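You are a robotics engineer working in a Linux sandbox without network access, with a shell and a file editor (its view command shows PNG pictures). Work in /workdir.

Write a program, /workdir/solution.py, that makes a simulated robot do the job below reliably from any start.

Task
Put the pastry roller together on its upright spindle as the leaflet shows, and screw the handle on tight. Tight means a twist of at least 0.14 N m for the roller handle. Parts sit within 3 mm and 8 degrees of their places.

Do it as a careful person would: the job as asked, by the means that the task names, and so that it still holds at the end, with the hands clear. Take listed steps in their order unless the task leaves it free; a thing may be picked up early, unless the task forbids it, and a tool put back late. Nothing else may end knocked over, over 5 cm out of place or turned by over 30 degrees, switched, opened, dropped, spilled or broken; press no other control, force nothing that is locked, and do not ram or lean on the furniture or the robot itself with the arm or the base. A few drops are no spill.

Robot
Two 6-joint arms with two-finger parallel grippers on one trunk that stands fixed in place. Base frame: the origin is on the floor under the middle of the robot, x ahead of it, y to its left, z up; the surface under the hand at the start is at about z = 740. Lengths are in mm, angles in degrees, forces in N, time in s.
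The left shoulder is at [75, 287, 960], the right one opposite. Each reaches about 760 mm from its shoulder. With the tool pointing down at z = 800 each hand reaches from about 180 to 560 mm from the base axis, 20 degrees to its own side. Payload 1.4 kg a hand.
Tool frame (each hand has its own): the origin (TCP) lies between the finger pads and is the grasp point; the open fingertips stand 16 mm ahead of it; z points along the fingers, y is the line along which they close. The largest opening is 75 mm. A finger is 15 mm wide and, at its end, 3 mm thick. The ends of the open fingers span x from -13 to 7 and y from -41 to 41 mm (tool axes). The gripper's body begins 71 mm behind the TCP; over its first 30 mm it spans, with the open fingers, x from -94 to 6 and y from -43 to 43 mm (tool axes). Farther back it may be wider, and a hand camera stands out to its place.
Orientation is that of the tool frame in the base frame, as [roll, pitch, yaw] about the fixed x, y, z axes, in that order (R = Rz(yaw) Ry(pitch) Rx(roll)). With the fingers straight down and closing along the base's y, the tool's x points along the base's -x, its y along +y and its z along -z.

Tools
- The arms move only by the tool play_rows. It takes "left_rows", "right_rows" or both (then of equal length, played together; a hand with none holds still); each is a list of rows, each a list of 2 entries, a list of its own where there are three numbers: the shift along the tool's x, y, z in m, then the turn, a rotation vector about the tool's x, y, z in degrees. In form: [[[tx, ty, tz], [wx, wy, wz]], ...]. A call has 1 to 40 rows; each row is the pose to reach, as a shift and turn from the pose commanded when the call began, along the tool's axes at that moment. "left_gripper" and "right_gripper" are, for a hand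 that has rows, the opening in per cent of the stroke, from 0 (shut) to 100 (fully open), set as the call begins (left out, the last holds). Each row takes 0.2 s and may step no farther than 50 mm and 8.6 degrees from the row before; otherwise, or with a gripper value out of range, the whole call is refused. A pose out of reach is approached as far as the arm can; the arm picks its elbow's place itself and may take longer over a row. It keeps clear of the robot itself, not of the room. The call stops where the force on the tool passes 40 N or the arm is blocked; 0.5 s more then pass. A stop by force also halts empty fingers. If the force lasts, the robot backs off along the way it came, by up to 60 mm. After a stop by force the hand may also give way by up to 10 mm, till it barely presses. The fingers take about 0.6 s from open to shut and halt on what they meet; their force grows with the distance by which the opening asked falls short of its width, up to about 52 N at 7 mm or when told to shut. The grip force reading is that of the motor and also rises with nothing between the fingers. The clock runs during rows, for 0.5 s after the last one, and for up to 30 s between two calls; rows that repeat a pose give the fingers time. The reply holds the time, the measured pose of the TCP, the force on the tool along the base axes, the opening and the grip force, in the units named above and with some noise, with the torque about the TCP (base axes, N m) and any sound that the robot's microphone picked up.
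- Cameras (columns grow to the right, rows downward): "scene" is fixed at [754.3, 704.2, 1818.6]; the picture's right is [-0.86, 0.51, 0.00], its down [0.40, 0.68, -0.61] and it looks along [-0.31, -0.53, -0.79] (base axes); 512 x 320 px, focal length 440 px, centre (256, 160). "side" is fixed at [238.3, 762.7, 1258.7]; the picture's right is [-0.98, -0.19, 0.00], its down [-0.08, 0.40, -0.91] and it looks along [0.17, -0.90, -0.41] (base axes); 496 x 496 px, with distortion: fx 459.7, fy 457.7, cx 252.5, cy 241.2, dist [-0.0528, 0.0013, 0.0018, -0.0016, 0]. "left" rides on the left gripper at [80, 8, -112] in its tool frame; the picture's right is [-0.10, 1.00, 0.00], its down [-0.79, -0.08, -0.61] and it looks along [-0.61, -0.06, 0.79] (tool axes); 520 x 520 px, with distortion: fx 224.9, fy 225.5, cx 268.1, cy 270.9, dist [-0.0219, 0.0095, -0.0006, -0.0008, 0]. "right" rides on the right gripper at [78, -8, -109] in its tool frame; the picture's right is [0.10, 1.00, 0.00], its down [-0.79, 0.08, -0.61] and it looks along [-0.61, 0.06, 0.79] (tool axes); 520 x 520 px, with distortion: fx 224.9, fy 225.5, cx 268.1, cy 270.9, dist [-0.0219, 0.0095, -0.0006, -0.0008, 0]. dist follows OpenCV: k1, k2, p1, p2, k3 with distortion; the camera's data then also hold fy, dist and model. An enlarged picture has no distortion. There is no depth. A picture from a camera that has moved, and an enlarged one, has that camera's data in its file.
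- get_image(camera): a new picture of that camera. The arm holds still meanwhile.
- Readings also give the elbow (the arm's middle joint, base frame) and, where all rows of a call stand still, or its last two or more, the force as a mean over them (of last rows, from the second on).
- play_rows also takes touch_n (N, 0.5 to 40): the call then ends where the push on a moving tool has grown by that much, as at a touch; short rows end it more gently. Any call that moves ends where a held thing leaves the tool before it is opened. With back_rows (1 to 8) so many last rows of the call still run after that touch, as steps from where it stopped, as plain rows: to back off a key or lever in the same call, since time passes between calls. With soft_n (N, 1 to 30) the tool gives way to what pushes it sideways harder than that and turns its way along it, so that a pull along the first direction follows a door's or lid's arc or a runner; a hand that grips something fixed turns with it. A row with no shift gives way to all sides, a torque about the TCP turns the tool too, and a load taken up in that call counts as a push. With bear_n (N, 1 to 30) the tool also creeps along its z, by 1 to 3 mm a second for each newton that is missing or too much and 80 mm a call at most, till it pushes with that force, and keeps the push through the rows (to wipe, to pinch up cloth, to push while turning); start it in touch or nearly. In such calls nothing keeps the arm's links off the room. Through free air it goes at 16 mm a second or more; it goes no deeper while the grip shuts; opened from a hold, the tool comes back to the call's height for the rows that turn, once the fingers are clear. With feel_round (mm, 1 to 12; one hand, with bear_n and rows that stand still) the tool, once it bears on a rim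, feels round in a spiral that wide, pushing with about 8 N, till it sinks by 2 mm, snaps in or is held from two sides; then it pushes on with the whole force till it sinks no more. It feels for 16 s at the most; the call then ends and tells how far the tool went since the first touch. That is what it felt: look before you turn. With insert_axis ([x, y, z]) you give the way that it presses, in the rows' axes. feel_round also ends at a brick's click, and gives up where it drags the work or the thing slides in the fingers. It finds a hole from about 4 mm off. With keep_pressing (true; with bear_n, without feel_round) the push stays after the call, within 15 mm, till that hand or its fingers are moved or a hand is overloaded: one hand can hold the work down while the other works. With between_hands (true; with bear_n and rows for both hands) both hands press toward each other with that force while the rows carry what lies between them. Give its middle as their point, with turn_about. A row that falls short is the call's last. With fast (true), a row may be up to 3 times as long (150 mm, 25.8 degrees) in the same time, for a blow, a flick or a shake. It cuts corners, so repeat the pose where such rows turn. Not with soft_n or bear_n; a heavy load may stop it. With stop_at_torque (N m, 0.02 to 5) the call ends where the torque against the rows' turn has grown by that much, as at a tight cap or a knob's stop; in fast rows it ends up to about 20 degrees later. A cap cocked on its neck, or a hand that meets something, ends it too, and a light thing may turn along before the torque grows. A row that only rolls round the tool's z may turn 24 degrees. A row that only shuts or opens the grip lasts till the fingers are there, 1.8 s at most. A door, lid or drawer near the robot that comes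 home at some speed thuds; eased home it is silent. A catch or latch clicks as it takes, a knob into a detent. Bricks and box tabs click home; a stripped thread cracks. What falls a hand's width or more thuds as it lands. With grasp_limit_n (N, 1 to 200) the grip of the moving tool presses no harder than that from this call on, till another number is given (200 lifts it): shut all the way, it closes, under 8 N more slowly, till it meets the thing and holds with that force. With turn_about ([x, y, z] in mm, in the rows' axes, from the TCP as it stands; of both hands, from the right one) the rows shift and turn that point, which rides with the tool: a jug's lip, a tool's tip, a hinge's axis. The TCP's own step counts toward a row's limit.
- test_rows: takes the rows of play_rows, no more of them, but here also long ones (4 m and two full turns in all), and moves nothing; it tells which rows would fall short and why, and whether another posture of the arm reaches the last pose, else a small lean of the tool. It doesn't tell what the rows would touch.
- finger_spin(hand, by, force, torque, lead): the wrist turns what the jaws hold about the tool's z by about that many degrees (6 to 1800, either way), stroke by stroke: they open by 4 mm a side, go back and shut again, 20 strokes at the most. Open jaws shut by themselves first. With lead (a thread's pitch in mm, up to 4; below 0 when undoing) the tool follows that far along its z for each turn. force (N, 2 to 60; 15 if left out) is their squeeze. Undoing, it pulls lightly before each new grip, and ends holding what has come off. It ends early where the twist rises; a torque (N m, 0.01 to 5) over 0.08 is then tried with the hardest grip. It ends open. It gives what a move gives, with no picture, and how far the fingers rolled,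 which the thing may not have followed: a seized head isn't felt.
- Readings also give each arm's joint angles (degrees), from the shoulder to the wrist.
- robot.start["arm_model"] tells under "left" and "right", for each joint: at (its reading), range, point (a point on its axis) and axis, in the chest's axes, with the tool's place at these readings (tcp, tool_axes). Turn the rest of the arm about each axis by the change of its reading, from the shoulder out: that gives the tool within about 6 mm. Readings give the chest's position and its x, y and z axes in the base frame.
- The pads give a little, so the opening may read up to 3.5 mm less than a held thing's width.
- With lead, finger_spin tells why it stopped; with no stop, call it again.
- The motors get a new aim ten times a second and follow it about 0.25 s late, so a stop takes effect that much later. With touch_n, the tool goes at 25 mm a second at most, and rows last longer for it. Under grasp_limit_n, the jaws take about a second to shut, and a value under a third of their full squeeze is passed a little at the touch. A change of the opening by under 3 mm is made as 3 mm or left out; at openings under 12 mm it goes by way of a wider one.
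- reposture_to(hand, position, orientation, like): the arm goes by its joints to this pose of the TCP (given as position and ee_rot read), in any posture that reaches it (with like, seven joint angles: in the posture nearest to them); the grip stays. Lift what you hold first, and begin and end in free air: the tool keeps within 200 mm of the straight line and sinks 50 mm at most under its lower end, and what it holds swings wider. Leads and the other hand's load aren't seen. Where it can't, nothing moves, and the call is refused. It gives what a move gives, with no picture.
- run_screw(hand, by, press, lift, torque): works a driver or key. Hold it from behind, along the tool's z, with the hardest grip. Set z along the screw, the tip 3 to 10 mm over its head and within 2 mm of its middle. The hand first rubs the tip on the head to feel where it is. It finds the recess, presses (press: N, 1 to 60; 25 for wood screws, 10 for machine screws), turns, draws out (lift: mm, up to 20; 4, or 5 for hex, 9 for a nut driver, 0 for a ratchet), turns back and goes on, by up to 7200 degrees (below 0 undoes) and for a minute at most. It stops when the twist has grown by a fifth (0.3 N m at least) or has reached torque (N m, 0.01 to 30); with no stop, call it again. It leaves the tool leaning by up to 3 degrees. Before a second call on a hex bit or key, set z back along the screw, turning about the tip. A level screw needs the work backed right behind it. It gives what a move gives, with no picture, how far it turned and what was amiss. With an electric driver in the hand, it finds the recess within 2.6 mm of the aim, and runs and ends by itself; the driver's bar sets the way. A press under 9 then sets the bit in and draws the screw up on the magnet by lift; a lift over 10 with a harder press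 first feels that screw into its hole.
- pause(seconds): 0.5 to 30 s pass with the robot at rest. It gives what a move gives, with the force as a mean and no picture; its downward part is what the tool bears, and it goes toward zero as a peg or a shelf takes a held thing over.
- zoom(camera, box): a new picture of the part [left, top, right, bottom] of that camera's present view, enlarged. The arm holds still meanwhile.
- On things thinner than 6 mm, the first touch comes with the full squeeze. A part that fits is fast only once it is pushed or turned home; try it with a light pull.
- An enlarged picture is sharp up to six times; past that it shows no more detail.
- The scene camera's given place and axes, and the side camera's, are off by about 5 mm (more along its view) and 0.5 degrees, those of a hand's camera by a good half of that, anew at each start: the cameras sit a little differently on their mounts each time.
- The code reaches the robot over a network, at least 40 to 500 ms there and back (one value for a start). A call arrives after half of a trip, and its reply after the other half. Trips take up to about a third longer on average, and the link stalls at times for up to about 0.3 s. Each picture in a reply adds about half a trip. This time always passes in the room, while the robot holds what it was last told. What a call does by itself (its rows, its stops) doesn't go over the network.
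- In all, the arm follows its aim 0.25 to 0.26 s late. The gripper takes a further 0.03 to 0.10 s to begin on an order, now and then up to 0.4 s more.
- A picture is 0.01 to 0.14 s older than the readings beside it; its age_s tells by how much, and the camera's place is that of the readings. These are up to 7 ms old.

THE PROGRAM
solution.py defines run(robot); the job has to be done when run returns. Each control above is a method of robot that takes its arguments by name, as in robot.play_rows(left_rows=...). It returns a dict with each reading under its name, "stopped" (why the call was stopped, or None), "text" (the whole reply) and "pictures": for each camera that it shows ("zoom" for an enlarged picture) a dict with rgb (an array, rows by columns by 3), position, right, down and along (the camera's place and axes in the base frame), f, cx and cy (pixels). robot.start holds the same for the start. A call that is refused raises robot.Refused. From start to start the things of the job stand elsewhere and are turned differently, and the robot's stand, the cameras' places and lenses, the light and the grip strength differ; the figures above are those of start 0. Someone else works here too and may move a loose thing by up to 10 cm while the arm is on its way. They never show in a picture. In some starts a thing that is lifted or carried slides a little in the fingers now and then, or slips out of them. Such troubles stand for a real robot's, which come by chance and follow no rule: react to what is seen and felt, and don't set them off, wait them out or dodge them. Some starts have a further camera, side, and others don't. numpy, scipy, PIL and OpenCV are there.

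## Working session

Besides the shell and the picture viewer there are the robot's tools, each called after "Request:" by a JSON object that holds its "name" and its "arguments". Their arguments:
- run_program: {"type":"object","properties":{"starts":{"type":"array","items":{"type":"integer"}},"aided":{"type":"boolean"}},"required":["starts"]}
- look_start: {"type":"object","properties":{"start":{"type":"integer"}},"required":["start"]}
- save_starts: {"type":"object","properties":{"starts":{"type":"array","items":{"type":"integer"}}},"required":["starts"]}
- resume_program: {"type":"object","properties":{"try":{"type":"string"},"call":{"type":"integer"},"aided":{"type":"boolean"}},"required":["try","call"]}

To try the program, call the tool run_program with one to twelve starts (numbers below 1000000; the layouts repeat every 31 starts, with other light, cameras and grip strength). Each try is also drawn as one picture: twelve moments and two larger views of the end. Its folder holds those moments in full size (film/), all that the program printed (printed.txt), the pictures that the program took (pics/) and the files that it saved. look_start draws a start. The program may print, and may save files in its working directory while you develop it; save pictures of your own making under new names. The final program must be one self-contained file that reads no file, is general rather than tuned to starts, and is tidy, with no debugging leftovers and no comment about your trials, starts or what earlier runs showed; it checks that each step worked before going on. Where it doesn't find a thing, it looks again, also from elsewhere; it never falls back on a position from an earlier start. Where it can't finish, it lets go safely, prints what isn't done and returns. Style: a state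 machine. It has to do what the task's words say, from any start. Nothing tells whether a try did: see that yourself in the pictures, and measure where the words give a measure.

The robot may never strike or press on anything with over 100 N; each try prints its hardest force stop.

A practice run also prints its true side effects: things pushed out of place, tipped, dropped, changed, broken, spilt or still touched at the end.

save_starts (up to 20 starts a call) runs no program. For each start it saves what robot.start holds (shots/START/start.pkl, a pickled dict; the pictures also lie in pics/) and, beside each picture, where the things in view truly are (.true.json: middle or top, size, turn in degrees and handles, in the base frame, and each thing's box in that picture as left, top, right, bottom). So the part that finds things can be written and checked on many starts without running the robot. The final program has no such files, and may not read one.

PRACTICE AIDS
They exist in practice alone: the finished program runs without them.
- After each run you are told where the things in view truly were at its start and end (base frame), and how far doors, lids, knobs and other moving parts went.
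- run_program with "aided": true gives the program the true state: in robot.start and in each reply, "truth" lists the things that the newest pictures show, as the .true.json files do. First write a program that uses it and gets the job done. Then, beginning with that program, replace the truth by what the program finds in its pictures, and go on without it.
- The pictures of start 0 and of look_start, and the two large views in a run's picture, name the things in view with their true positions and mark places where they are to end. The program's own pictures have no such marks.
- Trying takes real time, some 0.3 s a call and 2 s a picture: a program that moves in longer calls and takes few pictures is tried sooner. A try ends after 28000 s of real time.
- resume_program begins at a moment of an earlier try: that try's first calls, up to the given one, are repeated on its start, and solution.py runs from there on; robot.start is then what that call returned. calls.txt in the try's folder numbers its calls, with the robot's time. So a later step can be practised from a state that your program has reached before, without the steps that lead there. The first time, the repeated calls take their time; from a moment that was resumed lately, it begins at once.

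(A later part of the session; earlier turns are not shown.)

```bash
cd /workdir/dev; cat src/d_survey.py src/e_room.py
```

```text
# ---------------------------------------------------------------------------- the survey

# How large errors are likely to be: an arm's joints and its TCP; a fixed camera's axes and place.
ARM_SPREAD = (0.5, 0.6, 0.6, 3.0, 2.5, 2.5, 2.5, 2.5, 2.5)
CAMERA_SPREAD = (0.5, 0.5, 0.5, 6.0, 6.0, 6.0)


class Sighting:
    """A thing seen in one view, kept as a ray so that it follows the view's corrections."""

    def __init__(self, view, thing):
        self.view, self.kind, self.axis, self.z = view, thing.kind, thing.axis, thing.point[2]
        self.ray = unit((thing.point - view.origin) @ view.axes)

    @property
    def point(self):
        ray = self.view.axes @ self.ray
        return self.view.origin + ray * (self.z - self.view.origin[2]) / min(ray[2], -0.05)

    def miss(self, point):
        """How far from this sighting a point would show, in pixels."""
        return (unit((point - self.view.origin) @ self.view.axes) - self.ray) * self.view.focal[0]


def sightings_in(views):
    return [Sighting(view, thing) for view in views for thing in find_things(view)]


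def remount(views):
    """Let the views from the hands follow a change of their arms' calibration."""
    for view in views:
        if view.arm:
            view.ride(view.q)


def rough_errors(arm, sightings):
    """The wrist errors, on a coarse grid, at which most sightings of a kind fall together."""
    seen = [s for s in sightings if s.view.arm in (arm, None)]

    def sight_lines(errors):
        arm.set_errors(errors)
        remount({s.view for s in seen})
        return np.reshape([(s.view.origin - s.z * UP, s.view.axes @ s.ray) for s in seen], (-1, 2, 3))

    grid = np.pad(lattice([7.5, 6, 6], [5, 4, 4]), ((0, 0), (3, 3)))
    lines = sight_lines(np.zeros(9))
    lines = lines + np.tensordot(grid, [sight_lines(one) - lines for one in np.eye(9)], 1)
    places = lines[:, :, 0] - lines[:, :, 1] * lines[:, :, 0, 2:] / np.minimum(lines[:, :, 1, 2:], -0.05)
    score = -0.01 * (grid ** 2).sum(axis=1)
    for (i, a), (j, b) in combinations(enumerate(seen), 2):
        if a.kind is b.kind and a.view is not b.view:
            score += np.exp(-0.5 * (flat_distance(places[:, i], places[:, j]) / 16) ** 2)
    return grid[np.argmax(score)]


def gather(sightings, within):
    """Groups of sightings of one thing each, the best supported first."""
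    points = np.array([s.point for s in sightings]).reshape(-1, 3)
    kinds = np.array([s.kind.name for s in sightings])
    apart = np.where(kinds[:, None] == kinds, flat_distance(points[:, None], points), np.inf)
    left, groups = np.ones(len(sightings), bool), []
    while left.any():
        seed = np.argmax((np.exp(-2 * (apart / within) ** 2) * left).sum(axis=1) * left)
        members = left & (apart[seed] < within)
        groups.append([s for s, member in zip(sightings, members) if member])
        left &= ~members
    return groups


def place_of(group):
    return np.median([s.point for s in group], axis=0)


def adjust(errors, views, groups):
    """Refine the errors of arms and fixed cameras so that all views agree on where things are."""
    groups = [group for group in groups if len(group) > 1]
    spreads = [ARM_SPREAD if isinstance(owner, Arm) else CAMERA_SPREAD for owner in errors]
    places = np.array([place_of(group) for group in groups]).reshape(-1, 3)

    def misses(x):
        *parts, flat = np.split(x, np.cumsum([len(spread) for spread in spreads]))
        for owner, part in zip(errors, parts):
            errors[owner] = part
            owner.set_errors(part)
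        remount(views)
        places[:, :2] = flat.reshape(-1, 2)
        seen = [s.miss(place) * (0.4 if s.kind in (PLATE, HANDLE) else 1.0)
                for place, group in zip(places, groups) for s in group]
        return np.r_[0.7 * np.concatenate(parts) / np.concatenate(spreads), np.ravel(seen)]

    start = np.concatenate([*errors.values(), places[:, :2].ravel()])
    misses(least_squares(misses, start, loss="soft_l1", x_scale="jac", ftol=1e-4).x)


def calibrate(arms, views):
    sightings = sightings_in(views)
    errors = {arm: rough_errors(arm, sightings) for arm in arms}
    for arm in arms:
        arm.set_errors(errors[arm])
    remount(views)
    errors.update({view: np.zeros(6) for view in views if not view.arm})
    for within in (35.0, 15.0):
        adjust(errors, views, gather(sightings_in(views), within))


def before_spindle(view, point, spindle):
    """Whether a point shows where the spindle and its stack may stand in a view."""
    shaft = spindle + np.outer(np.linspace(10, TIP - TABLE, 30), UP) - view.origin
    return np.min(np.linalg.norm(np.cross(shaft, unit(point - view.origin)), axis=1)) < 24


def thing_of(group):
    kind, axes = group[0].kind, np.array([s.axis for s in group])
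    if kind is PLATE:
        axes = axes * np.sign(axes @ axes[0])[:, None]
    return Thing(kind, place_of(group), unit(axes.sum(axis=0) + 1e-6 * axes[0]))


def shows_bare(view, thing):
    """Whether a view shows nothing but wood where a thing should be."""
    rim = [thing.point + 0.75 * min(thing.kind.radius, 18) * level_direction(yaw) for yaw in range(0, 360, 30)]
    return view.look_up(view.mask("wood"), rim).mean() > 0.8


def take_stock(views, plate=None):
    """The spindle's plate and all loose things on which the views agree, the best supported first."""
    sightings = sightings_in(views)
    plates = gather([s for s in sightings if s.kind is PLATE], 25.0)
    if plate is None and plates:
        plate = thing_of(plates[0])
    if plate is None:
        return None, []
    loose = [s for s in sightings if s.kind is not PLATE and not before_spindle(s.view, s.point, plate.point)]
    things = []
    for group in gather(loose, 18.0):
        thing = thing_of(group)
        if (len(group) >= min(2, len(views)) and len(group) > sum(shows_bare(view, thing) for view in views)
                and all(room_between(thing, other) > -5 for other in things + [plate])):
            things.append(thing)
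    return plate, things


def distance_to(thing, points):
    """The signed distance of points from a thing that lies on the table."""
    away = np.asarray(points, float) - thing.point
    height = abs(away[..., 2]) - (14.0 if thing.kind is HANDLE else thing.kind.height / 2)
    if thing.kind in (PLATE, HANDLE):
        length, width = (60.0, 40.0) if thing.kind is PLATE else (37.5, 15.0)
        sides = [abs(away @ thing.axis) - length, abs(away @ np.cross(UP, thing.axis)) - width]
    else:
        sides = [np.linalg.norm(away[..., :2], axis=-1) - thing.kind.radius]
    sides = np.array(sides + [height])
    return np.linalg.norm(np.maximum(sides, 0), axis=0) + np.minimum(sides.max(axis=0), 0)


def room_between(a, b):
    """The gap between two things on the table; below zero they would overlap."""
    ends = np.outer([-23, 0, 23], a.axis) if a.kind is HANDLE else np.zeros((1, 3))
    gap = distance_to(b, (a.point + ends) * [1, 1, 0] + b.point[2] * UP)
    return gap.min() - a.kind.radius
# ---------------------------------------------------------------------------- room to move

FINGER = ((16, -5, 3), (8, -12, 4.5), (-2, -22, 6.5), (-12, -30, 9), (-25, -42, 14),
          (-39, -54, 20), (-52, -82, 25))  # sections: z, farthest x, thickness
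PARKED = np.array([-4.0, -28.0, 100.0, 78.0, 90.0, 0.0])
PLATFORM_FRONT, PLATFORM_LOW, PLATFORM_TOP = 162.0, 790.0, 865.0  # the slab on which the arms stand


@lru_cache(maxsize=None)
def hand_balls(side, gap):
    """Balls (x, y, z, radius) in the tool frame that cover the hand."""
    balls = [(x, way * (gap / 2 + out), z, 0 if z > -20 else 4)
             for z, far, thickness in FINGER for x in np.linspace(7, far, 3 + (far < -50) * 2)
             for way in (1, -1) for out in (0, thickness)]
    balls += [(x, y, -75, 16) for x in np.linspace(-82, -7, 5) for y in np.linspace(-32, 32, 4)]
    balls += [(-44, 0, z, 34) for z in range(-100, -201, -25)]
    balls += [(x, 5 * side, -121, 8) for x in range(0, 80, 15)]  # the camera's stalk
    balls += [(87 + 0.79 * a + 0.61 * b, 7 * side + y, -121 + 0.61 * a - 0.79 * b, 6)
              for a, b, y in product((-7, 7), repeat=3)]
    return np.array(balls)


def arm_balls(arm, q, gap, load=np.zeros((0, 4))):
    """Balls in the base frame that cover an arm, its hand and the balls of its load."""
    point, axes = arm.pose_at(q)
    balls = np.r_[hand_balls(arm.side, round(gap)), load]
    balls[:, :3] = point + balls[:, :3] @ axes.T
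    shoulder, elbow, wrist, cuff = arm_chain(arm.side, q + arm.offsets)[0] + arm.shift
    outward = unit(np.cross(cuff - wrist, level_direction(-arm.side * q[0] + 90)))
    links = np.r_[np.linspace(shoulder, elbow, 4), np.linspace(elbow, wrist, 8),
                  np.linspace(wrist, cuff, 3), [cuff + 55 * outward]]
    return np.r_[balls, np.c_[links, np.full(len(links), 38.0)]]


def off_platform(balls):
    """The least gap from balls to the robot's own platform."""
    x, _, z, radii = balls.T
    gaps = np.hypot(np.maximum(x - PLATFORM_FRONT, 0), z - np.clip(z, PLATFORM_LOW, PLATFORM_TOP))
    return (gaps - radii).min()


def way_up(point):
    """The shift for each mm of rise from a point on the table, which slants off the platform."""
    return UP + [np.clip((PLATFORM_FRONT + 50 - point[0]) / 40, 0, 1), 0, 0]


def apart(balls, others):
    """The least gap between the larger balls of two sets."""
    a, b = balls[balls[:, 3] > 5], others[others[:, 3] > 5]
    return (np.linalg.norm(a[:, None, :3] - b[:, :3], axis=-1) - a[:, 3:] - b[:, 3]).min()


def signed_distance(mask):
    return ndimage.distance_transform_edt(~mask) - ndimage.distance_transform_edt(mask)


class Bench:
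    """What stands on the table, and how much room it leaves."""
    CELL, CORNER, CELLS = 4.0, np.array([100.0, -700.0]), (220, 350)
    CLUTTER_HEIGHT = 45.0

    def __init__(self):
        self.plate, self.things, self.stack = None, [], []
        self.bare = np.zeros(self.CELLS, bool)
        self.clutter = self.backdrop = np.zeros(self.CELLS)
        cells = np.moveaxis(np.indices(self.CELLS), 0, -1) * self.CELL + self.CORNER
        self.grid = np.dstack([cells, np.full(self.CELLS, TABLE)])

    @property
    def top(self):
        return top_of(self.stack)

    def on_spindle(self, z):
        return np.r_[self.plate.point[:2], z]

    def with_only(self, things):
        bench = copy(self)
        bench.things = things
        return bench

    def chart(self, views):
        """Chart as clutter all that is neither bare table nor a known thing.

        Clutter well behind the spindle, such as the leaflet, is taken to rise steeply.
        """
        for view in views:
            self.bare |= view.look_up(view.mask("wood"), self.grid)
        for thing in self.things + [self.plate]:
            self.bare |= distance_to(thing, self.grid) < 22
        clutter = ndimage.binary_opening(~self.bare, np.ones((3, 3)))
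        self.clutter = signed_distance(clutter) * self.CELL
        behind = ndimage.binary_opening(clutter & (self.grid[..., 0] > self.plate.point[0] + 130),
                                        np.ones((10, 10)))
        self.backdrop = signed_distance(behind) * self.CELL

    def charted(self, chart, points):
        cells = np.round((points[..., :2] - self.CORNER) / self.CELL)
        cells = np.clip(cells, 0, np.array(self.CELLS) - 1).astype(int)
        return chart[cells[..., 0], cells[..., 1]]

    def room(self, balls, but=None):
        """The least gap from balls to the spindle, the clutter and all things but one."""
        points, height = balls[:, :3], balls[:, 2] - TABLE
        gaps = [np.maximum(self.charted(self.clutter, points), height - self.CLUTTER_HEIGHT),
                0.93 * self.charted(self.backdrop, points) + 0.37 * height]
        gaps += [distance_to(thing, points) for thing in self.things + [self.plate] if thing is not but]
        aside = flat_distance(points, self.plate.point)
        gaps += [np.hypot(np.maximum(aside - radius, 0), np.maximum(points[:, 2] - z, 0)) - 4
                 for radius, z in ((26.0 if self.stack else 21.0, self.top), (SHAFT_RADIUS, TIP))]
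        return (np.min(gaps, axis=0) - balls[:, 3]).min()

    def update(self, view, near):
        """Take over from a close view where the things round a point now lie."""
        seen = [thing for thing in take_stock([view], self.plate)[1]
                if flat_distance(thing.point, near) < 170]
        moved = np.array([[min(flat_distance(a.point, b.point), 130) if a.kind is b.kind else 130
                           for b in self.things] for a in seen]).reshape(len(seen), len(self.things))
        known = {i: self.things[j] for i, j in zip(*linear_sum_assignment(moved)) if moved[i, j] < 130}
        for i, thing in known.items():
            thing.point, thing.axis = seen[i].point, seen[i].axis
        return list(known.values())


def clearance(bench, arm, q, gap, other, load=np.zeros((0, 4))):
    """The room that an arm has in a posture, with the balls of the other arm given."""
    balls = arm_balls(arm, q, gap, load)
    return min(bench.room(balls), (balls[:, 2] - balls[:, 3]).min() - TABLE - 12,
               off_platform(balls) - 4, apart(balls, other) - 30)


def sweep(a, b):
    """A measure, in degrees, of how far the arm moves between postures."""
    return np.max(abs(b - a) * [1, 1, 1, 0.7, 0.6, 0.5], axis=-1)


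def joint_path(stops, step=3.0):
    path = []
    for a, b in zip(stops, stops[1:]):
        count = int(np.ceil(sweep(a, b) / step + 1e-6))
        path += [a + (b - a) * (k + 1) / count for k in range(count)]
    return path


def find_stops(start, goal, free):
    """Postures from start to goal with free ways between them, by growing a tree from each end."""
    chance = np.random.default_rng(0)
    trees = [[start]], [[goal]]
    for attempt in range(1200):
        grown_tree, other = trees if attempt % 2 else trees[::-1]
        branch = grown_tree[chance.integers(len(grown_tree))]
        if attempt:
            step = chance.normal([0, -0.8, 0, 0.2, 0, 0], [0.5, 0.8, 1, 1, 0.4, 0.4])
            q = np.clip(branch[-1] + step * chance.choice([4, 10, 20]), *(RANGES + [5, -5]).T)
            if q[0] < min(start[0], goal[0], 0) or not free(branch[-1], q):
                continue
            branch = branch + [q]
            grown_tree.append(branch)
        nearest = min(other, key=lambda stops: sweep(stops[-1], branch[-1]))
        if free(branch[-1], nearest[-1]):
            stops = branch + nearest[::-1]
            return stops if attempt % 2 else stops[::-1]
    return None


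def route(arm, goal, room_at):
    """A joint path to a posture that keeps clear of everything, slower where room is scarce."""
    ends = np.array([arm.q, goal])
    at_ends = np.array([room_at(q) for q in ends])

    def free(a, b):
        share = 0.0
        while share < 1:
            q = a + (b - a) * share
            spare = room_at(q) - min(20.0, *(at_ends - 4 + 0.6 * sweep(ends, q)))
            if spare < 0:
                return False
            share += max(spare / 14, 1.0) / max(sweep(a, b), 1.0)
        return True

    stops = find_stops(arm.q, goal, free) if at_ends[1] > 0 else None
    if stops is None:
        raise Setback(f"the {arm.name} arm finds no clear way")
    stops, path = [arm.q] + joint_path(stops, 6.0), [arm.q]
    while len(stops) > 1:  # cut the corners
        far = next(k for k in range(len(stops) - 1, 0, -1) if k == 1 or free(stops[0], stops[k]))
        path, stops = path + joint_path([stops[0], stops[far]], 3.0), stops[far:]
    pace = np.clip(np.array([room_at(q) for q in path[1:]]) / 13, 1.2, 3.5)
    time = np.r_[0, np.cumsum(sweep(np.array(path[:-1]), np.array(path[1:])) / pace)]
    rows = np.linspace(0, time[-1], int(time[-1]) + 2)[1:]
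    return list(np.array([np.interp(rows, time, joint) for joint in np.array(path).T]).T)
```

```bash
cd /workdir/dev; cat src/f_plan.py; cat spy.py
```

```text
# ---------------------------------------------------------------------------- planning grasps

HOVER = 50.0  # how high the fingertips stand over a thing before they go down to it
STAND_OFF = 58.0  # how far the open hand draws back from the spindle
LEANS = (*range(-35, 46, 5), 48, 51, 53)  # beyond these the hand would meet the table


@dataclass
class Hold:
    """A thing in the fingers: its middle, its axis and its upward side as it lay, in tool axes."""
    kind: Kind
    point: np.ndarray
    axis: np.ndarray
    lay: np.ndarray

    @classmethod
    def of(cls, thing, pose):
        """The hold that comes of shutting the fingers, which centre the thing and square a handle."""
        point, axes = pose
        axis = unit(thing.axis @ axes * [1, thing.kind is not HANDLE, 1])
        return cls(thing.kind, (thing.point - point) @ axes * [1, 0, 1], axis, UP @ axes)

    @property
    def up(self):
        """The side that points up on the spindle; a handle's steel end goes down."""
        return -self.axis if self.kind is HANDLE else self.axis

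    @property
    def balls(self):
        if self.kind is HANDLE:
            return np.c_[self.point + np.outer(np.linspace(-26, 26, 5), self.axis), np.full(5, 16)]
        return np.c_[self.point + self.kind.radius * np.array(
            [np.cross(self.axis, way) for way in np.r_[np.eye(3), -np.eye(3)]]), np.full(6, 5)]

    def thing(self, pose):
        return Thing(self.kind, pose[0] + pose[1] @ self.point, pose[1] @ self.axis)

    def foot(self, pose):
        """The middle of the face that meets the spindle first."""
        return pose[0] + pose[1] @ (self.point - self.up * self.kind.height / 2)

    def pose(self, middle, yaw, up):
        """The pose of a hand heading toward yaw that holds the thing there with a side up."""
        axes = hand_axes(yaw, np.degrees(np.arctan2(-up[0], -up[2])))
        axes = turn_between(axes @ up, UP) @ axes
        return middle - axes @ self.point, axes

    def standing(self, foot, yaw):
        return self.pose(foot + self.kind.height / 2 * UP, yaw, self.up)


@dataclass
class Grasp:
    """A way to take a thing; yaw is the hand's heading at the spindle, if it can go straight there."""
    arm: Arm
    thing: Thing
    axes: np.ndarray
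    gap: float
    askew: float = 0.0
    yaw: float = None

    def resembles(self, other):
        return (self.arm is other.arm and flat_distance(self.thing.point, other.thing.point) < 15
                and np.linalg.norm(turn_vector(self.axes @ other.axes.T)) < 20)

    def square_up(self):
        """Turn about the plumb line so that the fingers close square to a handle."""
        across = np.cross(UP, self.thing.axis)
        self.axes = turn(wrap(heading(across) - heading(self.axes[:, 1]) + self.askew, 180) * UP) @ self.axes

    def pose(self, above=0.0):
        """The tool's pose with its lowest corner so high above the table."""
        corners = np.array(list(product((7, -5), (-self.gap / 2, self.gap / 2), (16,)))) @ self.axes.T
        z, rise = TABLE - corners[:, 2].min(), above * way_up(self.thing.point)
        if self.thing.kind is HANDLE:
            middle = self.thing.point - 6 * self.thing.axis
            return middle + (z - middle[2]) / self.axes[2, 2] * self.axes[:, 2] + rise, self.axes
        lean = np.degrees(np.arctan2(-self.axes[2, 0], -self.axes[2, 2]))
        ahead = unit(np.cross(self.axes[:, 1], UP)) * (5.5 - 0.11 * lean)
        return np.r_[(self.thing.point - ahead - self.axes @ FINGERTIP)[:2], z] + rise, self.axes


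def grasps_of(arm, thing):
    """Ways to set the fingers round a thing, each with what it costs in awkwardness."""
    width = 2 * thing.kind.radius
    bearing = arm.bearing(thing.point)
    for spare in (24, 13):
        gap, cost = min(width + spare, 75.0), (24 - spare) * 0.8
        if thing.kind is HANDLE:
            for end, lean, roll, askew in product((1, -1), LEANS, (0, 15, -15, 28, -28),
                                                  (0, 20, -20)):
                axes = turn(roll * thing.axis) @ hand_axes(heading(-end * thing.axis) + askew, lean)
                yield (cost + 0.5 * abs(lean + 12) + 2 * abs(roll) + 3 * abs(askew),
                       Grasp(arm, thing, axes, min(gap + abs(askew) / 2, 75.0), askew))
        else:
            for lean, swing in product(LEANS, range(-105, 106, 15)):
                yield (cost + 0.5 * abs(lean - 25) + 4 * max(lean - 45, 0) + 0.12 * abs(swing),
                       Grasp(arm, thing, hand_axes(bearing + swing, lean), gap))


def in_sight(thing, pose):
    """Whether the hand's camera sees a thing past the edge of the robot's platform."""
    ray = np.linspace(pose[0] + pose[1] @ LENS, thing.point - [thing.kind.radius, 0, 0], 25)
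    return off_platform(np.c_[ray, np.zeros(len(ray))]) > 6


def room_for(bench, grasp):
    """The least gap to other things on the way down to a grasp; None if it is out of reach."""
    arm, gaps = grasp.arm, []
    for above in (0.0, 20.0, HOVER):
        q = arm.joints_for(grasp.pose(above), 5.0, 3.0)
        if q is None:
            return None
        balls = arm_balls(arm, q, grasp.gap)
        outward = (arm.side * balls[:, 1] + balls[:, 3]).max()
        if (off_platform(balls) < 17 or not in_sight(grasp.thing, grasp.pose(above))
                or (balls[:, 2] - balls[:, 3] < TABLE + 3)[balls[:, 3] > 5].any()
                or outward > max(375, arm.side * grasp.thing.point[1] + 130)):
            return None
        gaps += [bench.room(balls, grasp.thing), off_platform(balls) - 14]
    return min(gaps)


def can_stand(bench, arm, hold, yaw, heights, spare=6.0, back=0.0):
    """Whether an arm can hold a part on the spindle, with its foot at each of some heights."""
    feet = [bench.on_spindle(z) - back * level_direction(yaw) for z in heights]
    qs = [arm.joints_for(hold.standing(foot, yaw), spare, 12.0) for foot in feet]
    return (all(q is not None for q in qs)
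            and clearance(bench, arm, qs[0], 50, arm_balls(arm.partner, PARKED, 75)) > 12)


def half_stroke(bench, arm, hold):
    """How far to each side of its bearing an arm can swing round with the handle."""
    bearing = arm.bearing(bench.plate.point)
    return next((swing for swing in (60, 55, 50, 45, 40) if all(
        can_stand(bench, arm, hold, bearing + way * swing, [SHOULDER], 10.0) for way in (1, -1))), None)


def yaw_at_spindle(bench, arm, hold):
    """A heading with which an arm can put what it holds on the spindle; None if there is none."""
    bearing = arm.bearing(bench.plate.point)
    if hold.kind is HANDLE:
        fits = (can_stand(bench, arm, hold, bearing, [TIP + 45, SHOULDER]) and half_stroke(bench, arm, hold)
                and can_stand(bench, arm, hold, bearing, [SHOULDER + 10], back=STAND_OFF))
        return bearing if fits else None
    return next((bearing + swing for swing in (0, 15, -15)
                 if can_stand(bench, arm, hold, bearing + swing, [TIP + 45, TIP - 90])), None)


def plan_grasp(bench, arms, things, failed):
    """The best way to take one of some things, unlike the grasps that have failed.

    It is one that leads straight to the spindle if possible.
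    """
    options = [(cost + 0.04 * abs(flat_distance(thing.point, arm_root(arm.side)) - 400)
                + 45 * sum(grasp.resembles(other) for other in failed), grasp)
               for arm in arms for thing in things for cost, grasp in grasps_of(arm, thing)]
    best, least, yaws = None, np.inf, {}
    for cost, grasp in sorted(options, key=lambda option: option[0]):
        if cost >= least:
            break
        room = room_for(bench, grasp)
        if room is None or room < 1.0:
            continue
        hold = Hold.of(grasp.thing, grasp.pose())
        key = grasp.arm.name, *np.round(hold.up, 2)
        if key not in yaws:
            yaws[key] = yaw_at_spindle(bench, grasp.arm, hold) if abs(hold.up[1]) < 0.1 else None
        grasp.yaw = yaws[key]
        cost += 3 * max(12 - room, 0) + (60 if grasp.yaw is None else 0)
        if cost < least:
            best, least = grasp, cost
    return best


def in_the_way(bench, arms, things, failed):
    """The loose neighbours that leave no room for the best way to take one of some things."""
    grasp = plan_grasp(bench.with_only([]), arms, things, failed)
    return [other for other in bench.things if grasp and room_for(bench.with_only([other]), grasp) < 2]


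def plan_spot(bench, arm, hold):
    """A pose in which to lay a held thing down where it is easier to take."""
    height = 13.0 if hold.kind is HANDLE else hold.kind.height / 2
    spots = bench.grid[::5, ::5].reshape(-1, 3) + height * UP
    room = np.min([bench.charted(bench.clutter, spots), distance_to(bench.plate, spots) - 25]
                  + [distance_to(thing, spots) for thing in bench.things], axis=0)
    room -= 38 if hold.kind is HANDLE else hold.kind.radius
    costs = (abs(flat_distance(spots, arm_root(arm.side)) - 390) + 2 * np.maximum(330 - spots[:, 0], 0)
             + 3 * np.maximum(45 - room, 0) + np.maximum(arm.side * spots[:, 1] - 230, 0)
             + 0.15 * flat_distance(spots, arm.pose[0]) + 1000 * (room < 12))
    options = []
    for k, swing in product(np.argsort(costs)[:150], range(-150, 151, 30)):
        bearing = arm.bearing(spots[k])
        pose = hold.pose(spots[k], bearing + swing, hold.lay)
        amiss = wrap(heading(pose[1] @ -hold.axis) - bearing) if hold.kind is HANDLE else swing
        options.append((costs[k] + abs(amiss), pose))
    for cost, pose in sorted(options, key=lambda option: option[0]):
        gap = min(2 * hold.kind.radius + 20, 75.0)
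        if cost < 1000 and (room_for(bench, Grasp(arm, hold.thing(pose), pose[1], gap)) or 0) > 8:
            return pose
    raise Setback(f"there is no free spot for the {hold.kind.name}")




# ======== development harness (not part of the solution) ========
import pickle, time, traceback, builtins
np.set_printoptions(precision=1,suppress=True,linewidth=220)
LOG=open('log.txt','w'); KEEP=[]; JOB=[None]
def log(*a): builtins.print(*a,file=LOG,flush=True)
def print(*a): log('PRINT',*a); builtins.print(*a)
class Spy:
    def __init__(s,r): s.r=r; s.start=r.start; s.truth=[]; s.Refused=r.Refused; s.n=0; s.t=0
    def __getattr__(s,n):
        def f(**k):
            s.n+=1; o=getattr(s.r,n)(**k); s.t=o.get('time_s',s.t)
            if n in('get_image','zoom'): s.truth=o.get('truth',[])
            if o.get('stopped'): log('    STOP',s.n,o['stopped'][:150])
            if n=='test_rows' and 'short' in o['text']: log('    TEST',s.n,o['text'][:150])
            for l in o.get('text','').split('\n'):
                if ': ' not in l[:45] or any(w in l for w in('sound','heard','reach')):
                    if n=='play_rows' and l and not l.startswith('stopped') and ('allow a turn' not in l or 'out of reach' in l): log('    TEXT',s.n,l[:200])
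            return o
        return f
def tr(name,near):
    c=[np.array(t['centre'],float) for t in JOB[0].robot.truth if t['name']==name]
    return min(c,key=lambda p:np.linalg.norm(p-near)) if c else np.full(3,np.nan)
STATE=['']
def keep(v,**k):
    a=v.arm; j=JOB[0]
    KEEP.append(dict(tag=STATE[0],call=j.robot.n,jpg=cv2.imencode('.webp',v.rgb,[cv2.IMWRITE_WEBP_QUALITY,101])[1],focal=v.focal,centre=v.centre,dist=v.dist,given=v.given,origin=v.origin,axes=v.axes,wood=v.wood,name=a and a.name,pose=a and a.pose,read=a and a.read,gap=a and a.gap,truth=j.robot.truth,kind=j.wanted.name,**k))
_init=View.__init__
def _vinit(s,*a,**k): _init(s,*a,**k); keep(s)
View.__init__=_vinit
def _wrapfit(name):
    f=globals()[name]
    def g(view,*a,**k):
        r=f(view,*a,**k); KEEP[-1].setdefault('fits',[]).append((name,[x.name if isinstance(x,Kind) else [y.name for y in x] if isinstance(x,list) else x for x in a if not callable(x)],r))
        if name!='fit_fingers':
            guess=a[1] if isinstance(a[0],Kind) else a[0]
            F=facing(view,r[0],UP)[1]*[-1,-1,1]; log(f'    {name} #{len(KEEP)-1} moved',(r[0]-guess)@F,'axis',r[1]@F*57.3,'s',round(float(r[2]),2))
        else: log('    fingers',r)
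        return r
    globals()[name]=g
for _n in [n for n in('fit_part','fit_tip','fit_fingers') if n in globals()]: _wrapfit(_n)
def _wrapstate(name):
    f=getattr(Job,name)
    def g(s,*a,**k):
        STATE[0]=name; log(f'{name} call {s.robot.n} t {s.robot.t:.0f}',*((s.wanted.name,) if name=='choose' else ()))
        pickle.dump((s.robot.n,name,{k:v for k,v in snapshot(s).items()}),SNAP); SNAP.flush()
        r=f(s,*a,**k); a_=s.arm
        if name=='calibrate': log('  ',[(x.offsets,x.shift,x.mount) for x in s.arms],s.bench.plate.point,sorted(t.kind.name[:2] for t in s.bench.things)); cv2.imwrite('clutter.png',np.clip(np.minimum(s.bench.clutter*6+60,s.bench.backdrop*6),0,255).astype('u1')[::-1,::-1])
        if name=='choose' and s.grasp: g_=s.grasp; log('  ',g_.arm.name,g_.thing.point,'yaw',round(heading(np.cross(g_.axes[:,1],UP))),'lean',round(np.degrees(np.arctan2(-g_.axes[2,0],-g_.axes[2,2]))),'roll',round(g_.axes[2,1]*57),'gap',g_.gap,'syaw',g_.yaw and round(g_.yaw))
        if name=='take': log('   hold',s.hold.point,'gap',a_.gap)
        return r
    g.__name__=name; setattr(Job,name,g)
SNAP=open('snap.pkl','wb'); import zlib
def snapshot(j):
    ids={}
    def pack(o):
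        if isinstance(o,Kind): return ('K',o.name)
        if isinstance(o,View): return ('V',{k:pack(v) for k,v in o.__dict__.items() if k not in('rgb','tint')})
        if isinstance(o,(Arm,Thing,Grasp,Hold,Bench,Visit)):
            if id(o) in ids: return ('R',ids[id(o)])
            ids[id(o)]=len(ids); return ('O',ids[id(o)],type(o).__name__,{k:pack(v) for k,v in o.__dict__.items() if k not in('robot','reply','grid','bare')})
        if isinstance(o,(list,tuple)) and not (o and isinstance(o[0],np.ndarray)): return ('L',[pack(x) for x in o])
        if isinstance(o,np.ndarray) and o.size>9999: return ('Z',o.shape,zlib.compress(np.diff(np.clip(o,-120,120).round().astype('i1').ravel(),prepend=np.int8(0)).tobytes()))
        return ('P',o)
    return {k:pack(v) for k,v in j.__dict__.items() if k!='robot' and not callable(v)}
def restore(j,snap):
    objs={}; kinds={k.name:k for k in(CRIMPER,SPIKED,LONG,SHORT,COLLAR,HANDLE,PLATE)}
    def un(p):
        if p[0]=='K': return kinds[p[1]]
        if p[0]=='R': return objs[p[1]]
        if p[0]=='Z': return np.cumsum(np.frombuffer(zlib.decompress(p[2]),'i1'),dtype='i1').reshape(p[1]).astype(float)
        if p[0]=='L': return [un(x) for x in p[1]]
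        if p[0]=='P': return p[1].astype(float) if isinstance(p[1],np.ndarray) and p[1].dtype=='f2' else p[1]
        if p[0]=='V': o=View.__new__(View); o.__dict__.update({k:un(v) for k,v in p[1].items()}); return o
        c=globals()[p[2]]; o=Bench() if c is Bench else Arm(j.robot,'left') if c is Arm and 'left_position' in j.robot.start else c.__new__(c); objs[p[1]]=o
        if c is Arm: o.robot=j.robot
        o.__dict__.update({k:un(v) for k,v in p[3].items()})
        if c is Bench: o.bare=o.clutter>0
        return o
    j.__dict__.update({k:un(v) for k,v in snap.items()})
import inspect as _i
for _n,_f in list(Job.__dict__.items()):
    if _i.isfunction(_f) and _n not in('__init__','run','check_grip','lift','back_off','see_joint','let_go','park','draw_back','overviews','sight_closely','sight') and len(_i.signature(_f).parameters)==1: _wrapstate(_n)
def _wrapsight(name):
    _sight=getattr(Job,name)
    def _s(s,*a):
        t0=s.visit.tip; h0=s.hold.point; r=_sight(s,*a); seen,tip=s.hold,s.visit.tip; c=seen.thing(s.arm.pose).point; F=np.array([level_direction(s.visit.yaw),level_direction(s.visit.yaw+90),UP]).T
        e=((c-tip)-(tr(seen.kind.name,c)-tr('roller spindle',tip)-105*UP))@F
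        log('    ERR',seen.kind.name[:6],s.arm.name,e,'miss',(seen.foot(s.arm.pose)-tip)@F,'tilt',(s.arm.pose[1]@seen.up@F)[:2]*57.3,*(('close',(tip-t0)@F,s.arm.pose[1]@(seen.point-h0)@F) if name!='sight' else ()))
        return r
    setattr(Job,name,_s)
_wrapsight('sight'); _wrapsight('sight_closely')
_settle=Job.settle
def _se(s,pose,*a,**k):
    n=s.robot.n; r=_settle(s,pose,*a,**k); log('    settle',s.robot.n-n,s.arm.pose[0]-pose[0]); return r
Job.settle=_se
NUDGE=[0]; MOVES=[]
_play=Arm.play
def _pl(s,aims,**k):
    q0,a0=s.q,inverse(s.side,s.aim)[0]; r=_play(s,aims,**k)
    MOVES.append(dict(call=s.robot.n,t=s.robot.t,state=STATE[0],nudge=NUDGE[0],side=s.side,q0=q0,a0=a0,q1=s.q,a1=inverse(s.side,s.aim)[0],forth=s.forth.copy(),lag=s.lag.copy(),known=s.aim_known,ok=r,rows=len(aims),kind=JOB[0].hold and JOB[0].hold.kind.name,F=s.reply[s.name+'_contact_force'],gap=s.gap,opts=k)); return r
Arm.play=_pl
_nudge=Arm.nudge
def _nu(s,*a):
    n=s.robot.n; NUDGE[0]=1; r=_nudge(s,*a); NUDGE[0]=0; log('    nudge',s.robot.n-n,round(r,1)); return r
Arm.nudge=_nu
_fj=fit_joint
QUIET=[0]
def fit_joint(v,p,*m):
    r=_fj(v,p,*m); j=JOB[0]; a=j.arm; T=j.robot.truth
    log('    joint #%d'%(len(KEEP)-1),r[0]-p,'gap',round(r[1],1),'s',round(float(r[2]),2),'F',a.reply[a.name+'_contact_force'],[(t['centre'],t['yaw'],t['tilt']) for t in T if t['name'] in('roller handle','roller spindle')]); return r
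_follow=Arm.follow
def _fo(s,*a,**k):
    r=_follow(s,*a,**k)
    if STATE[0]=='screw':
        QUIET.append((s.gap,s.twist))
        if len(QUIET)==5: log('    gaps',[x[0] for x in QUIET[1:]],'Tz',[x[1] for x in QUIET[1:]],'grip',s.reply[s.name+'_grip_force'],'F',s.reply[s.name+'_contact_force']); del QUIET[1:]
    return r
Arm.follow=_fo
RESUME=None
def run(robot):
    t0=time.time()
    try:
        if RESUME:
            j=Job.__new__(Job); j.robot=Spy(robot); JOB[0]=j; f=open(f'/workdir/runs/{RESUME[0]}/snap.pkl','rb')
            while True:
                n,name,snap=pickle.load(f)
                if n==RESUME[1] and name==RESUME[2]: break
            base=Job.__new__(Job)
            if 'left_position' in robot.start: Job.__init__(j,j.robot)
            restore(j,snap); j.robot.n=n
            first=getattr(j,RESUME[3] if len(RESUME)>3 else name); j.calibrate=first
        else: j=Job(Spy(robot)); JOB[0]=j
        j.run()
    except Exception: log(traceback.format_exc()); raise
    finally: log('END',round(time.time()-t0),'s real',len(KEEP),'pics'); [pickle.dump(KEEP[i:i+60],open('keep%s.pkl'%(i//60 or ''),'wb')) for i in range(0,len(KEEP),60)]; pickle.dump(MOVES,open('moves.pkl','wb'))
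```

```bash
cd /workdir/dev; sed -n 1,290p src/g_job.py
```

```text
# ---------------------------------------------------------------------------- the state machine

# Where the left hand looks from (the right one mirrors it): place, heading and lean.
OUTLOOKS = (((300, 160, 1025), -10, 5), ((450, 230, 1025), -45, 16), ((470, 70, 1025), -10, 24),
            ((350, 90, 1025), -85, 18), ((340, 190, 1025), -122, 14), ((260, 230, 900), -25, 8))
STEPS_ALLOWED, SETBACKS_ALLOWED = 600, 24
AIMS = (0, 1, -1, 0, 2, -2, 1, -1, 3, -3)  # steps along the line of sight, in which a picture tells least
ENTERED, SEATED = 8.5, 3.6                 # gaps from collar to handle: on the thread, and screwed home
TIGHT = 0.14 * 1.4                         # N m, with a margin for the readings


@dataclass
class Visit:
    """What is known of one part's stay at the spindle."""
    arm: Arm
    hold: Hold
    yaw: float                                  # the hand's heading there
    tip: np.ndarray                             # where this arm sees the spindle's tip
    misses: int = 0                             # how often the part has missed the tip
    returns: int = 0                            # how often the hand has come back to look for it
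    stroke: float = 0.0                         # how far to each side the hand swings with the handle
    tops: dict = field(default_factory=dict)    # the collar's top, as seen from angles along that swing
    twists: list = field(default_factory=list)  # the torque read along each stroke
    squeeze: float = 10.0                       # the grip for turning it


class Job:
    """Each state is a method that does one step, checks it and returns the next state."""

    def __init__(self, robot):
        self.robot, self.bench = robot, Bench()
        left, right = Arm(robot, "left"), Arm(robot, "right")
        self.arms = [left, right]
        left.partner, right.partner = right, left
        self.arm, self.grasp, self.hold = left, None, None
        self.visit = None            # the last visit to the spindle, till its part is seen in place
        self.failed, self.setbacks = [], 0

    def run(self):
        state = self.calibrate
        for _ in range(STEPS_ALLOWED):
            try:
                state = state()
            except (Setback, self.robot.Refused) as setback:
                print(f"Setback: {setback}.")
                self.setbacks += 1
                state = self.recover
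            if state is None:
                return
            if self.setbacks > SETBACKS_ALLOWED:
                break
        self.give_up()

    # ------------------------------------------------------------------------ shared moves

    @property
    def missing(self):
        return LEAFLET[len(self.bench.stack):]

    @property
    def wanted(self):
        return self.missing[0] if self.missing else HANDLE

    def way_to(self, goal):
        """A path for the working arm through free air to a posture."""
        arm = self.arm
        other = arm_balls(arm.partner, arm.partner.q, arm.partner.gap)
        load = self.hold.balls if self.hold else np.zeros((0, 4))

        def room_at(q):
            return clearance(self.bench, arm, q, arm.gap, other, load)

        if not arm.aim_known and room_at(arm.q) > 25 and inverse(arm.side, arm.read)[1] > 30:
            arm.reset_aim(arm.q)
        return route(arm, goal, room_at)

    def travel(self, pose):
        self.arm.move(self.way_to(self.arm.path([pose])[0]))

    def park(self):
        self.arm.move(self.way_to(PARKED))

    def use(self, arm):
        if arm is not self.arm:
            self.park()
            self.arm = arm

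    def settle(self, pose):
        """Come down on a pose from above, so that the joints' slack always lies the same way."""
        arm, high = self.arm, (pose[0] + 22 * UP, pose[1])
        above = arm.path([high])[0]
        aside = above + [1.3, 0, 0, 0, 2, -2]
        arm.move(self.way_to(aside) + joint_path([aside, above], 0.6) + arm.line(pose, 4.5, high))

    @property
    def gripping(self):
        return -7.5 < self.arm.gap - 2 * self.hold.kind.radius < 2

    def check_grip(self):
        if not self.gripping:
            raise Setback(f"the fingers stand {self.arm.gap} mm apart and hold no {self.hold.kind.name}")

    def let_go(self):
        self.arm.grip(2 * self.hold.kind.radius + 24)
        self.hold = None

    def lift(self):
        self.arm.shift_by((HOVER + 5) * way_up(self.arm.pose[0]), 6.0, free=True)

    def draw_back(self):
        if not self.missing:
            self.arm.move(self.swing(0, 7.5))
        backward = unit(np.cross(UP, self.arm.pose[1][:, 1]))
        self.arm.shift_by(STAND_OFF * backward + 8 * UP, 8.0, free=True)

    # ------------------------------------------------------------------------ looking round

    def outlooks(self, arm):
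        """Poses to look at the table from; after each setback they lie somewhat elsewhere."""
        way = level_direction(137.0 * self.setbacks) * min(self.setbacks, 1)
        poses = [((point + 25 * way) * [1, arm.side, 1], hand_axes((yaw + 18 * way[1]) * arm.side, lean))
                 for point, yaw, lean in OUTLOOKS]
        return [q for q in map(arm.joints_for, poses)
                if q is not None and off_platform(arm_balls(arm, q, 75)) > 20]

    def overviews(self):
        return [View(self.robot.get_image(camera=name)["pictures"][name])
                for name in ("scene", "side") if name in self.robot.start["pictures"]]

    def calibrate(self):
        """Look at the table from several places, to learn the arms' errors and find the parts."""
        for arm in self.arms:
            arm.reset_aim(PARKED)
            arm.grip(75)
        views = self.overviews()
        for arm in self.arms:
            arm.mount, fits = np.zeros(3), []
            for q in self.outlooks(arm):
                arm.move(joint_path([arm.q, q]))
                views.append(arm.look())
                if max(fits, default=(0,))[0] < 0.75:
                    tips = arm.pose[0] + (FINGERTIP + [[0, 38, 0], [0, -38, 0]]) @ arm.pose[1].T
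                    shift, strength = fit_fingers(arm.zoom(tips, 16), arm.pose, arm.gap)
                    fits.append((strength, *(-shift @ arm.pose[1])))
            arm.mount = np.array(max(fits)[1:])
            arm.wood = np.median([view.wood for view in views if view.arm is arm], axis=0)
            arm.move(joint_path([arm.q, PARKED]))
        calibrate(self.arms, views)
        self.bench.plate, self.bench.things = take_stock(views)
        if self.bench.plate is None:
            raise Setback("the spindle's plate was not found")
        self.bench.chart(views)
        return self.choose

    def survey(self):
        """Look over the table again, with both hands, for what still lies there."""
        views = []
        for arm in self.arm, self.arm.partner:
            self.use(arm)
            for q in self.outlooks(arm):
                arm.move(self.way_to(q))
                views.append(arm.look())
        self.bench.things = take_stock(views + self.overviews(), self.bench.plate)[1]
        self.bench.chart(views)
        found = sum(thing.kind is self.wanted for thing in self.bench.things)
        if self.visit and self.visit.returns < 2 and found < self.missing.count(self.wanted):
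            return self.revisit
        return self.choose

    # ------------------------------------------------------------------------ fetching a part

    def choose(self):
        """Pick a part of the wanted kind and a way to take it, or else a neighbour that is in the way."""
        bench, kind, self.grasp = self.bench, self.wanted, None
        things = sorted((thing for thing in bench.things if thing.kind is kind), key=lambda thing: sum(
            flat_distance(thing.point, grasp.thing.point) < 15 for grasp in self.failed))
        things = things[:self.missing.count(kind)]
        if not things:
            raise Setback(f"no {kind.name} was found")
        self.grasp = plan_grasp(bench, self.arms, things, self.failed)
        if self.grasp is None:
            neighbours = in_the_way(bench, self.arms, things, self.failed)
            self.grasp = plan_grasp(bench, self.arms, neighbours, self.failed)
            if self.grasp is None:
                raise Setback(f"no way was found to take the {kind.name}")
            self.grasp.yaw = None
        self.use(self.grasp.arm)
        return self.approach

    def approach(self):
        """Go over the thing and see just where it and its neighbours lie."""
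        arm, grasp, thing = self.arm, self.grasp, self.grasp.thing
        arm.grip(grasp.gap, grasp_limit_n=200)
        self.travel(grasp.pose(HOVER))
        expected = thing.point
        self.bench.update(arm.look(), expected)
        if flat_distance(thing.point, expected) < 25:
            self.measure(thing, 11)
            if thing.kind is HANDLE:
                grasp.square_up()
            if (room_for(self.bench, grasp) or 0) > 0:
                return self.take
        self.failed.append(grasp)
        return self.choose

    def measure(self, thing, reach):
        """Fit a thing on the table in a close look, which also tells the table's height."""
        size = 36 if thing.kind is HANDLE else min(thing.kind.radius, 19)
        view = self.arm.zoom([thing.point], size + reach + 3)
        point, axis, strength = best_fit(view, thing.kind, thing.point, thing.axis, reach, UP)
        if strength < FAINT:
            raise Setback(f"the {thing.kind.name} does not show where it was seen")
        self.arm.raise_by((thing.point - point)[2])
        thing.point = np.r_[point[:2], thing.point[2]]
        if thing.kind is HANDLE:
            thing.axis = unit(axis * [1, 1, 0])

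    def take(self):
        """Go down round the thing till the fingertips touch the table, shut them and lift it."""
        arm, grasp, thing = self.arm, self.grasp, self.grasp.thing
        for _ in range(4):
            self.settle(grasp.pose(30.0))
            arm.nudge(grasp.pose(30.0), FINGERTIP, 1.2)
            arm.shift_by((grasp.pose(-2.0)[0] - arm.pose[0])[2] * way_up(thing.point), 3.0, touch_n=14)
            self.measure(thing, 6)
            miss = arm.pose[0] - grasp.pose()[0]
            ahead = miss @ unit(np.cross(grasp.axes[:, 1], UP))
            if (abs(ahead) < 5 if thing.kind is HANDLE else -3.5 < ahead < 2) and miss[2] < 4:
                break
        else:
            raise Setback(f"the fingers did not come down round the {thing.kind.name}")
        self.hold = Hold.of(thing, arm.pose)
        arm.grip(0)
        self.bench.things.remove(thing)
        self.check_grip()
        self.lift()
        self.check_grip()
        if grasp.yaw is None:
            return self.lay_aside
        self.visit = Visit(arm, self.hold, grasp.yaw, self.expected_tip)
        return self.align

    def lay_aside(self):
        """Lay the held thing where it can be taken in a way that suits the spindle."""
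        arm, hold = self.arm, self.hold
        point, axes = plan_spot(self.bench, arm, hold)
        self.travel((point + HOVER * UP, axes))
        self.check_grip()
        arm.follow(arm.line((point + 12 * UP, axes), 6.0))
        arm.follow(arm.line((point - 3 * UP, axes), 2.0), touch_n=12)
        thing, height = hold.thing(arm.pose), hold.thing((point, axes)).point[2]
        axis = unit(thing.axis * [1, 1, 0]) if thing.kind is HANDLE else UP
        self.bench.things.insert(0, Thing(thing.kind, np.r_[thing.point[:2], height], axis))
        self.let_go()
        self.visit = None
        self.lift()
        return self.choose

    # ------------------------------------------------------------------------ putting a part on the spindle

    @property
    def expected_tip(self):
        return self.bench.on_spindle(TIP) if self.arm.tip is None else self.arm.tip

    def sight(self):
        """Fit the held part and the spindle's tip in one close look."""
        arm, hold, visit = self.arm, self.hold, self.visit
        part, axes, handle = hold.thing(arm.pose), arm.pose[1], hold.kind is HANDLE
        top, low, reach = (25, 14, 12) if handle else (4, 24, 11 if arm.tip is None else 8)
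        view = arm.zoom([part.point + top * UP, visit.tip - low * UP], 12 + reach)
        point, axis, strength = best_fit(view, hold.kind, part.point, part.axis, 5, axes[:, 1],
                                         axes @ hold.lay)
        if strength < FAINT:
            raise Setback(f"the {hold.kind.name} does not show in the fingers")
        if not handle and np.linalg.norm(weigh_depth(view, point, part.point, 0) - part.point) < 2.5:
            point = weigh_depth(view, point, part.point, 0.25)  # it has not slid since it was taken
        hold.point, hold.axis = (point - arm.pose[0]) @ axes, axis @ axes
        tip, _, strength = fit_tip(view, self.expected_tip, reach, self.bench.stack)
        if strength < FAINT:
            arm.tip = None
            raise Setback("the spindle's tip does not show")
        visit.tip = weigh_depth(view, tip, self.expected_tip, 1.0 if handle or arm.tip is None else 0.6)

    def sight_closely(self):
        """Fit the handle's steel end and the tip right under it, in a still closer look."""
        arm, hold, visit = self.arm, self.hold, self.visit
        foot, axes = hold.foot(arm.pose), arm.pose[1]
        view = arm.zoom([foot + 10 * UP, visit.tip - 19 * UP], 8)
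        seen, _, strength = fit_upright(view, ferrule_shape, foot, axes @ hold.up, (3, 3, 6, 1, 2))
        tip, _, tip_strength = fit_tip(view, visit.tip, 3.5, self.bench.stack)
```

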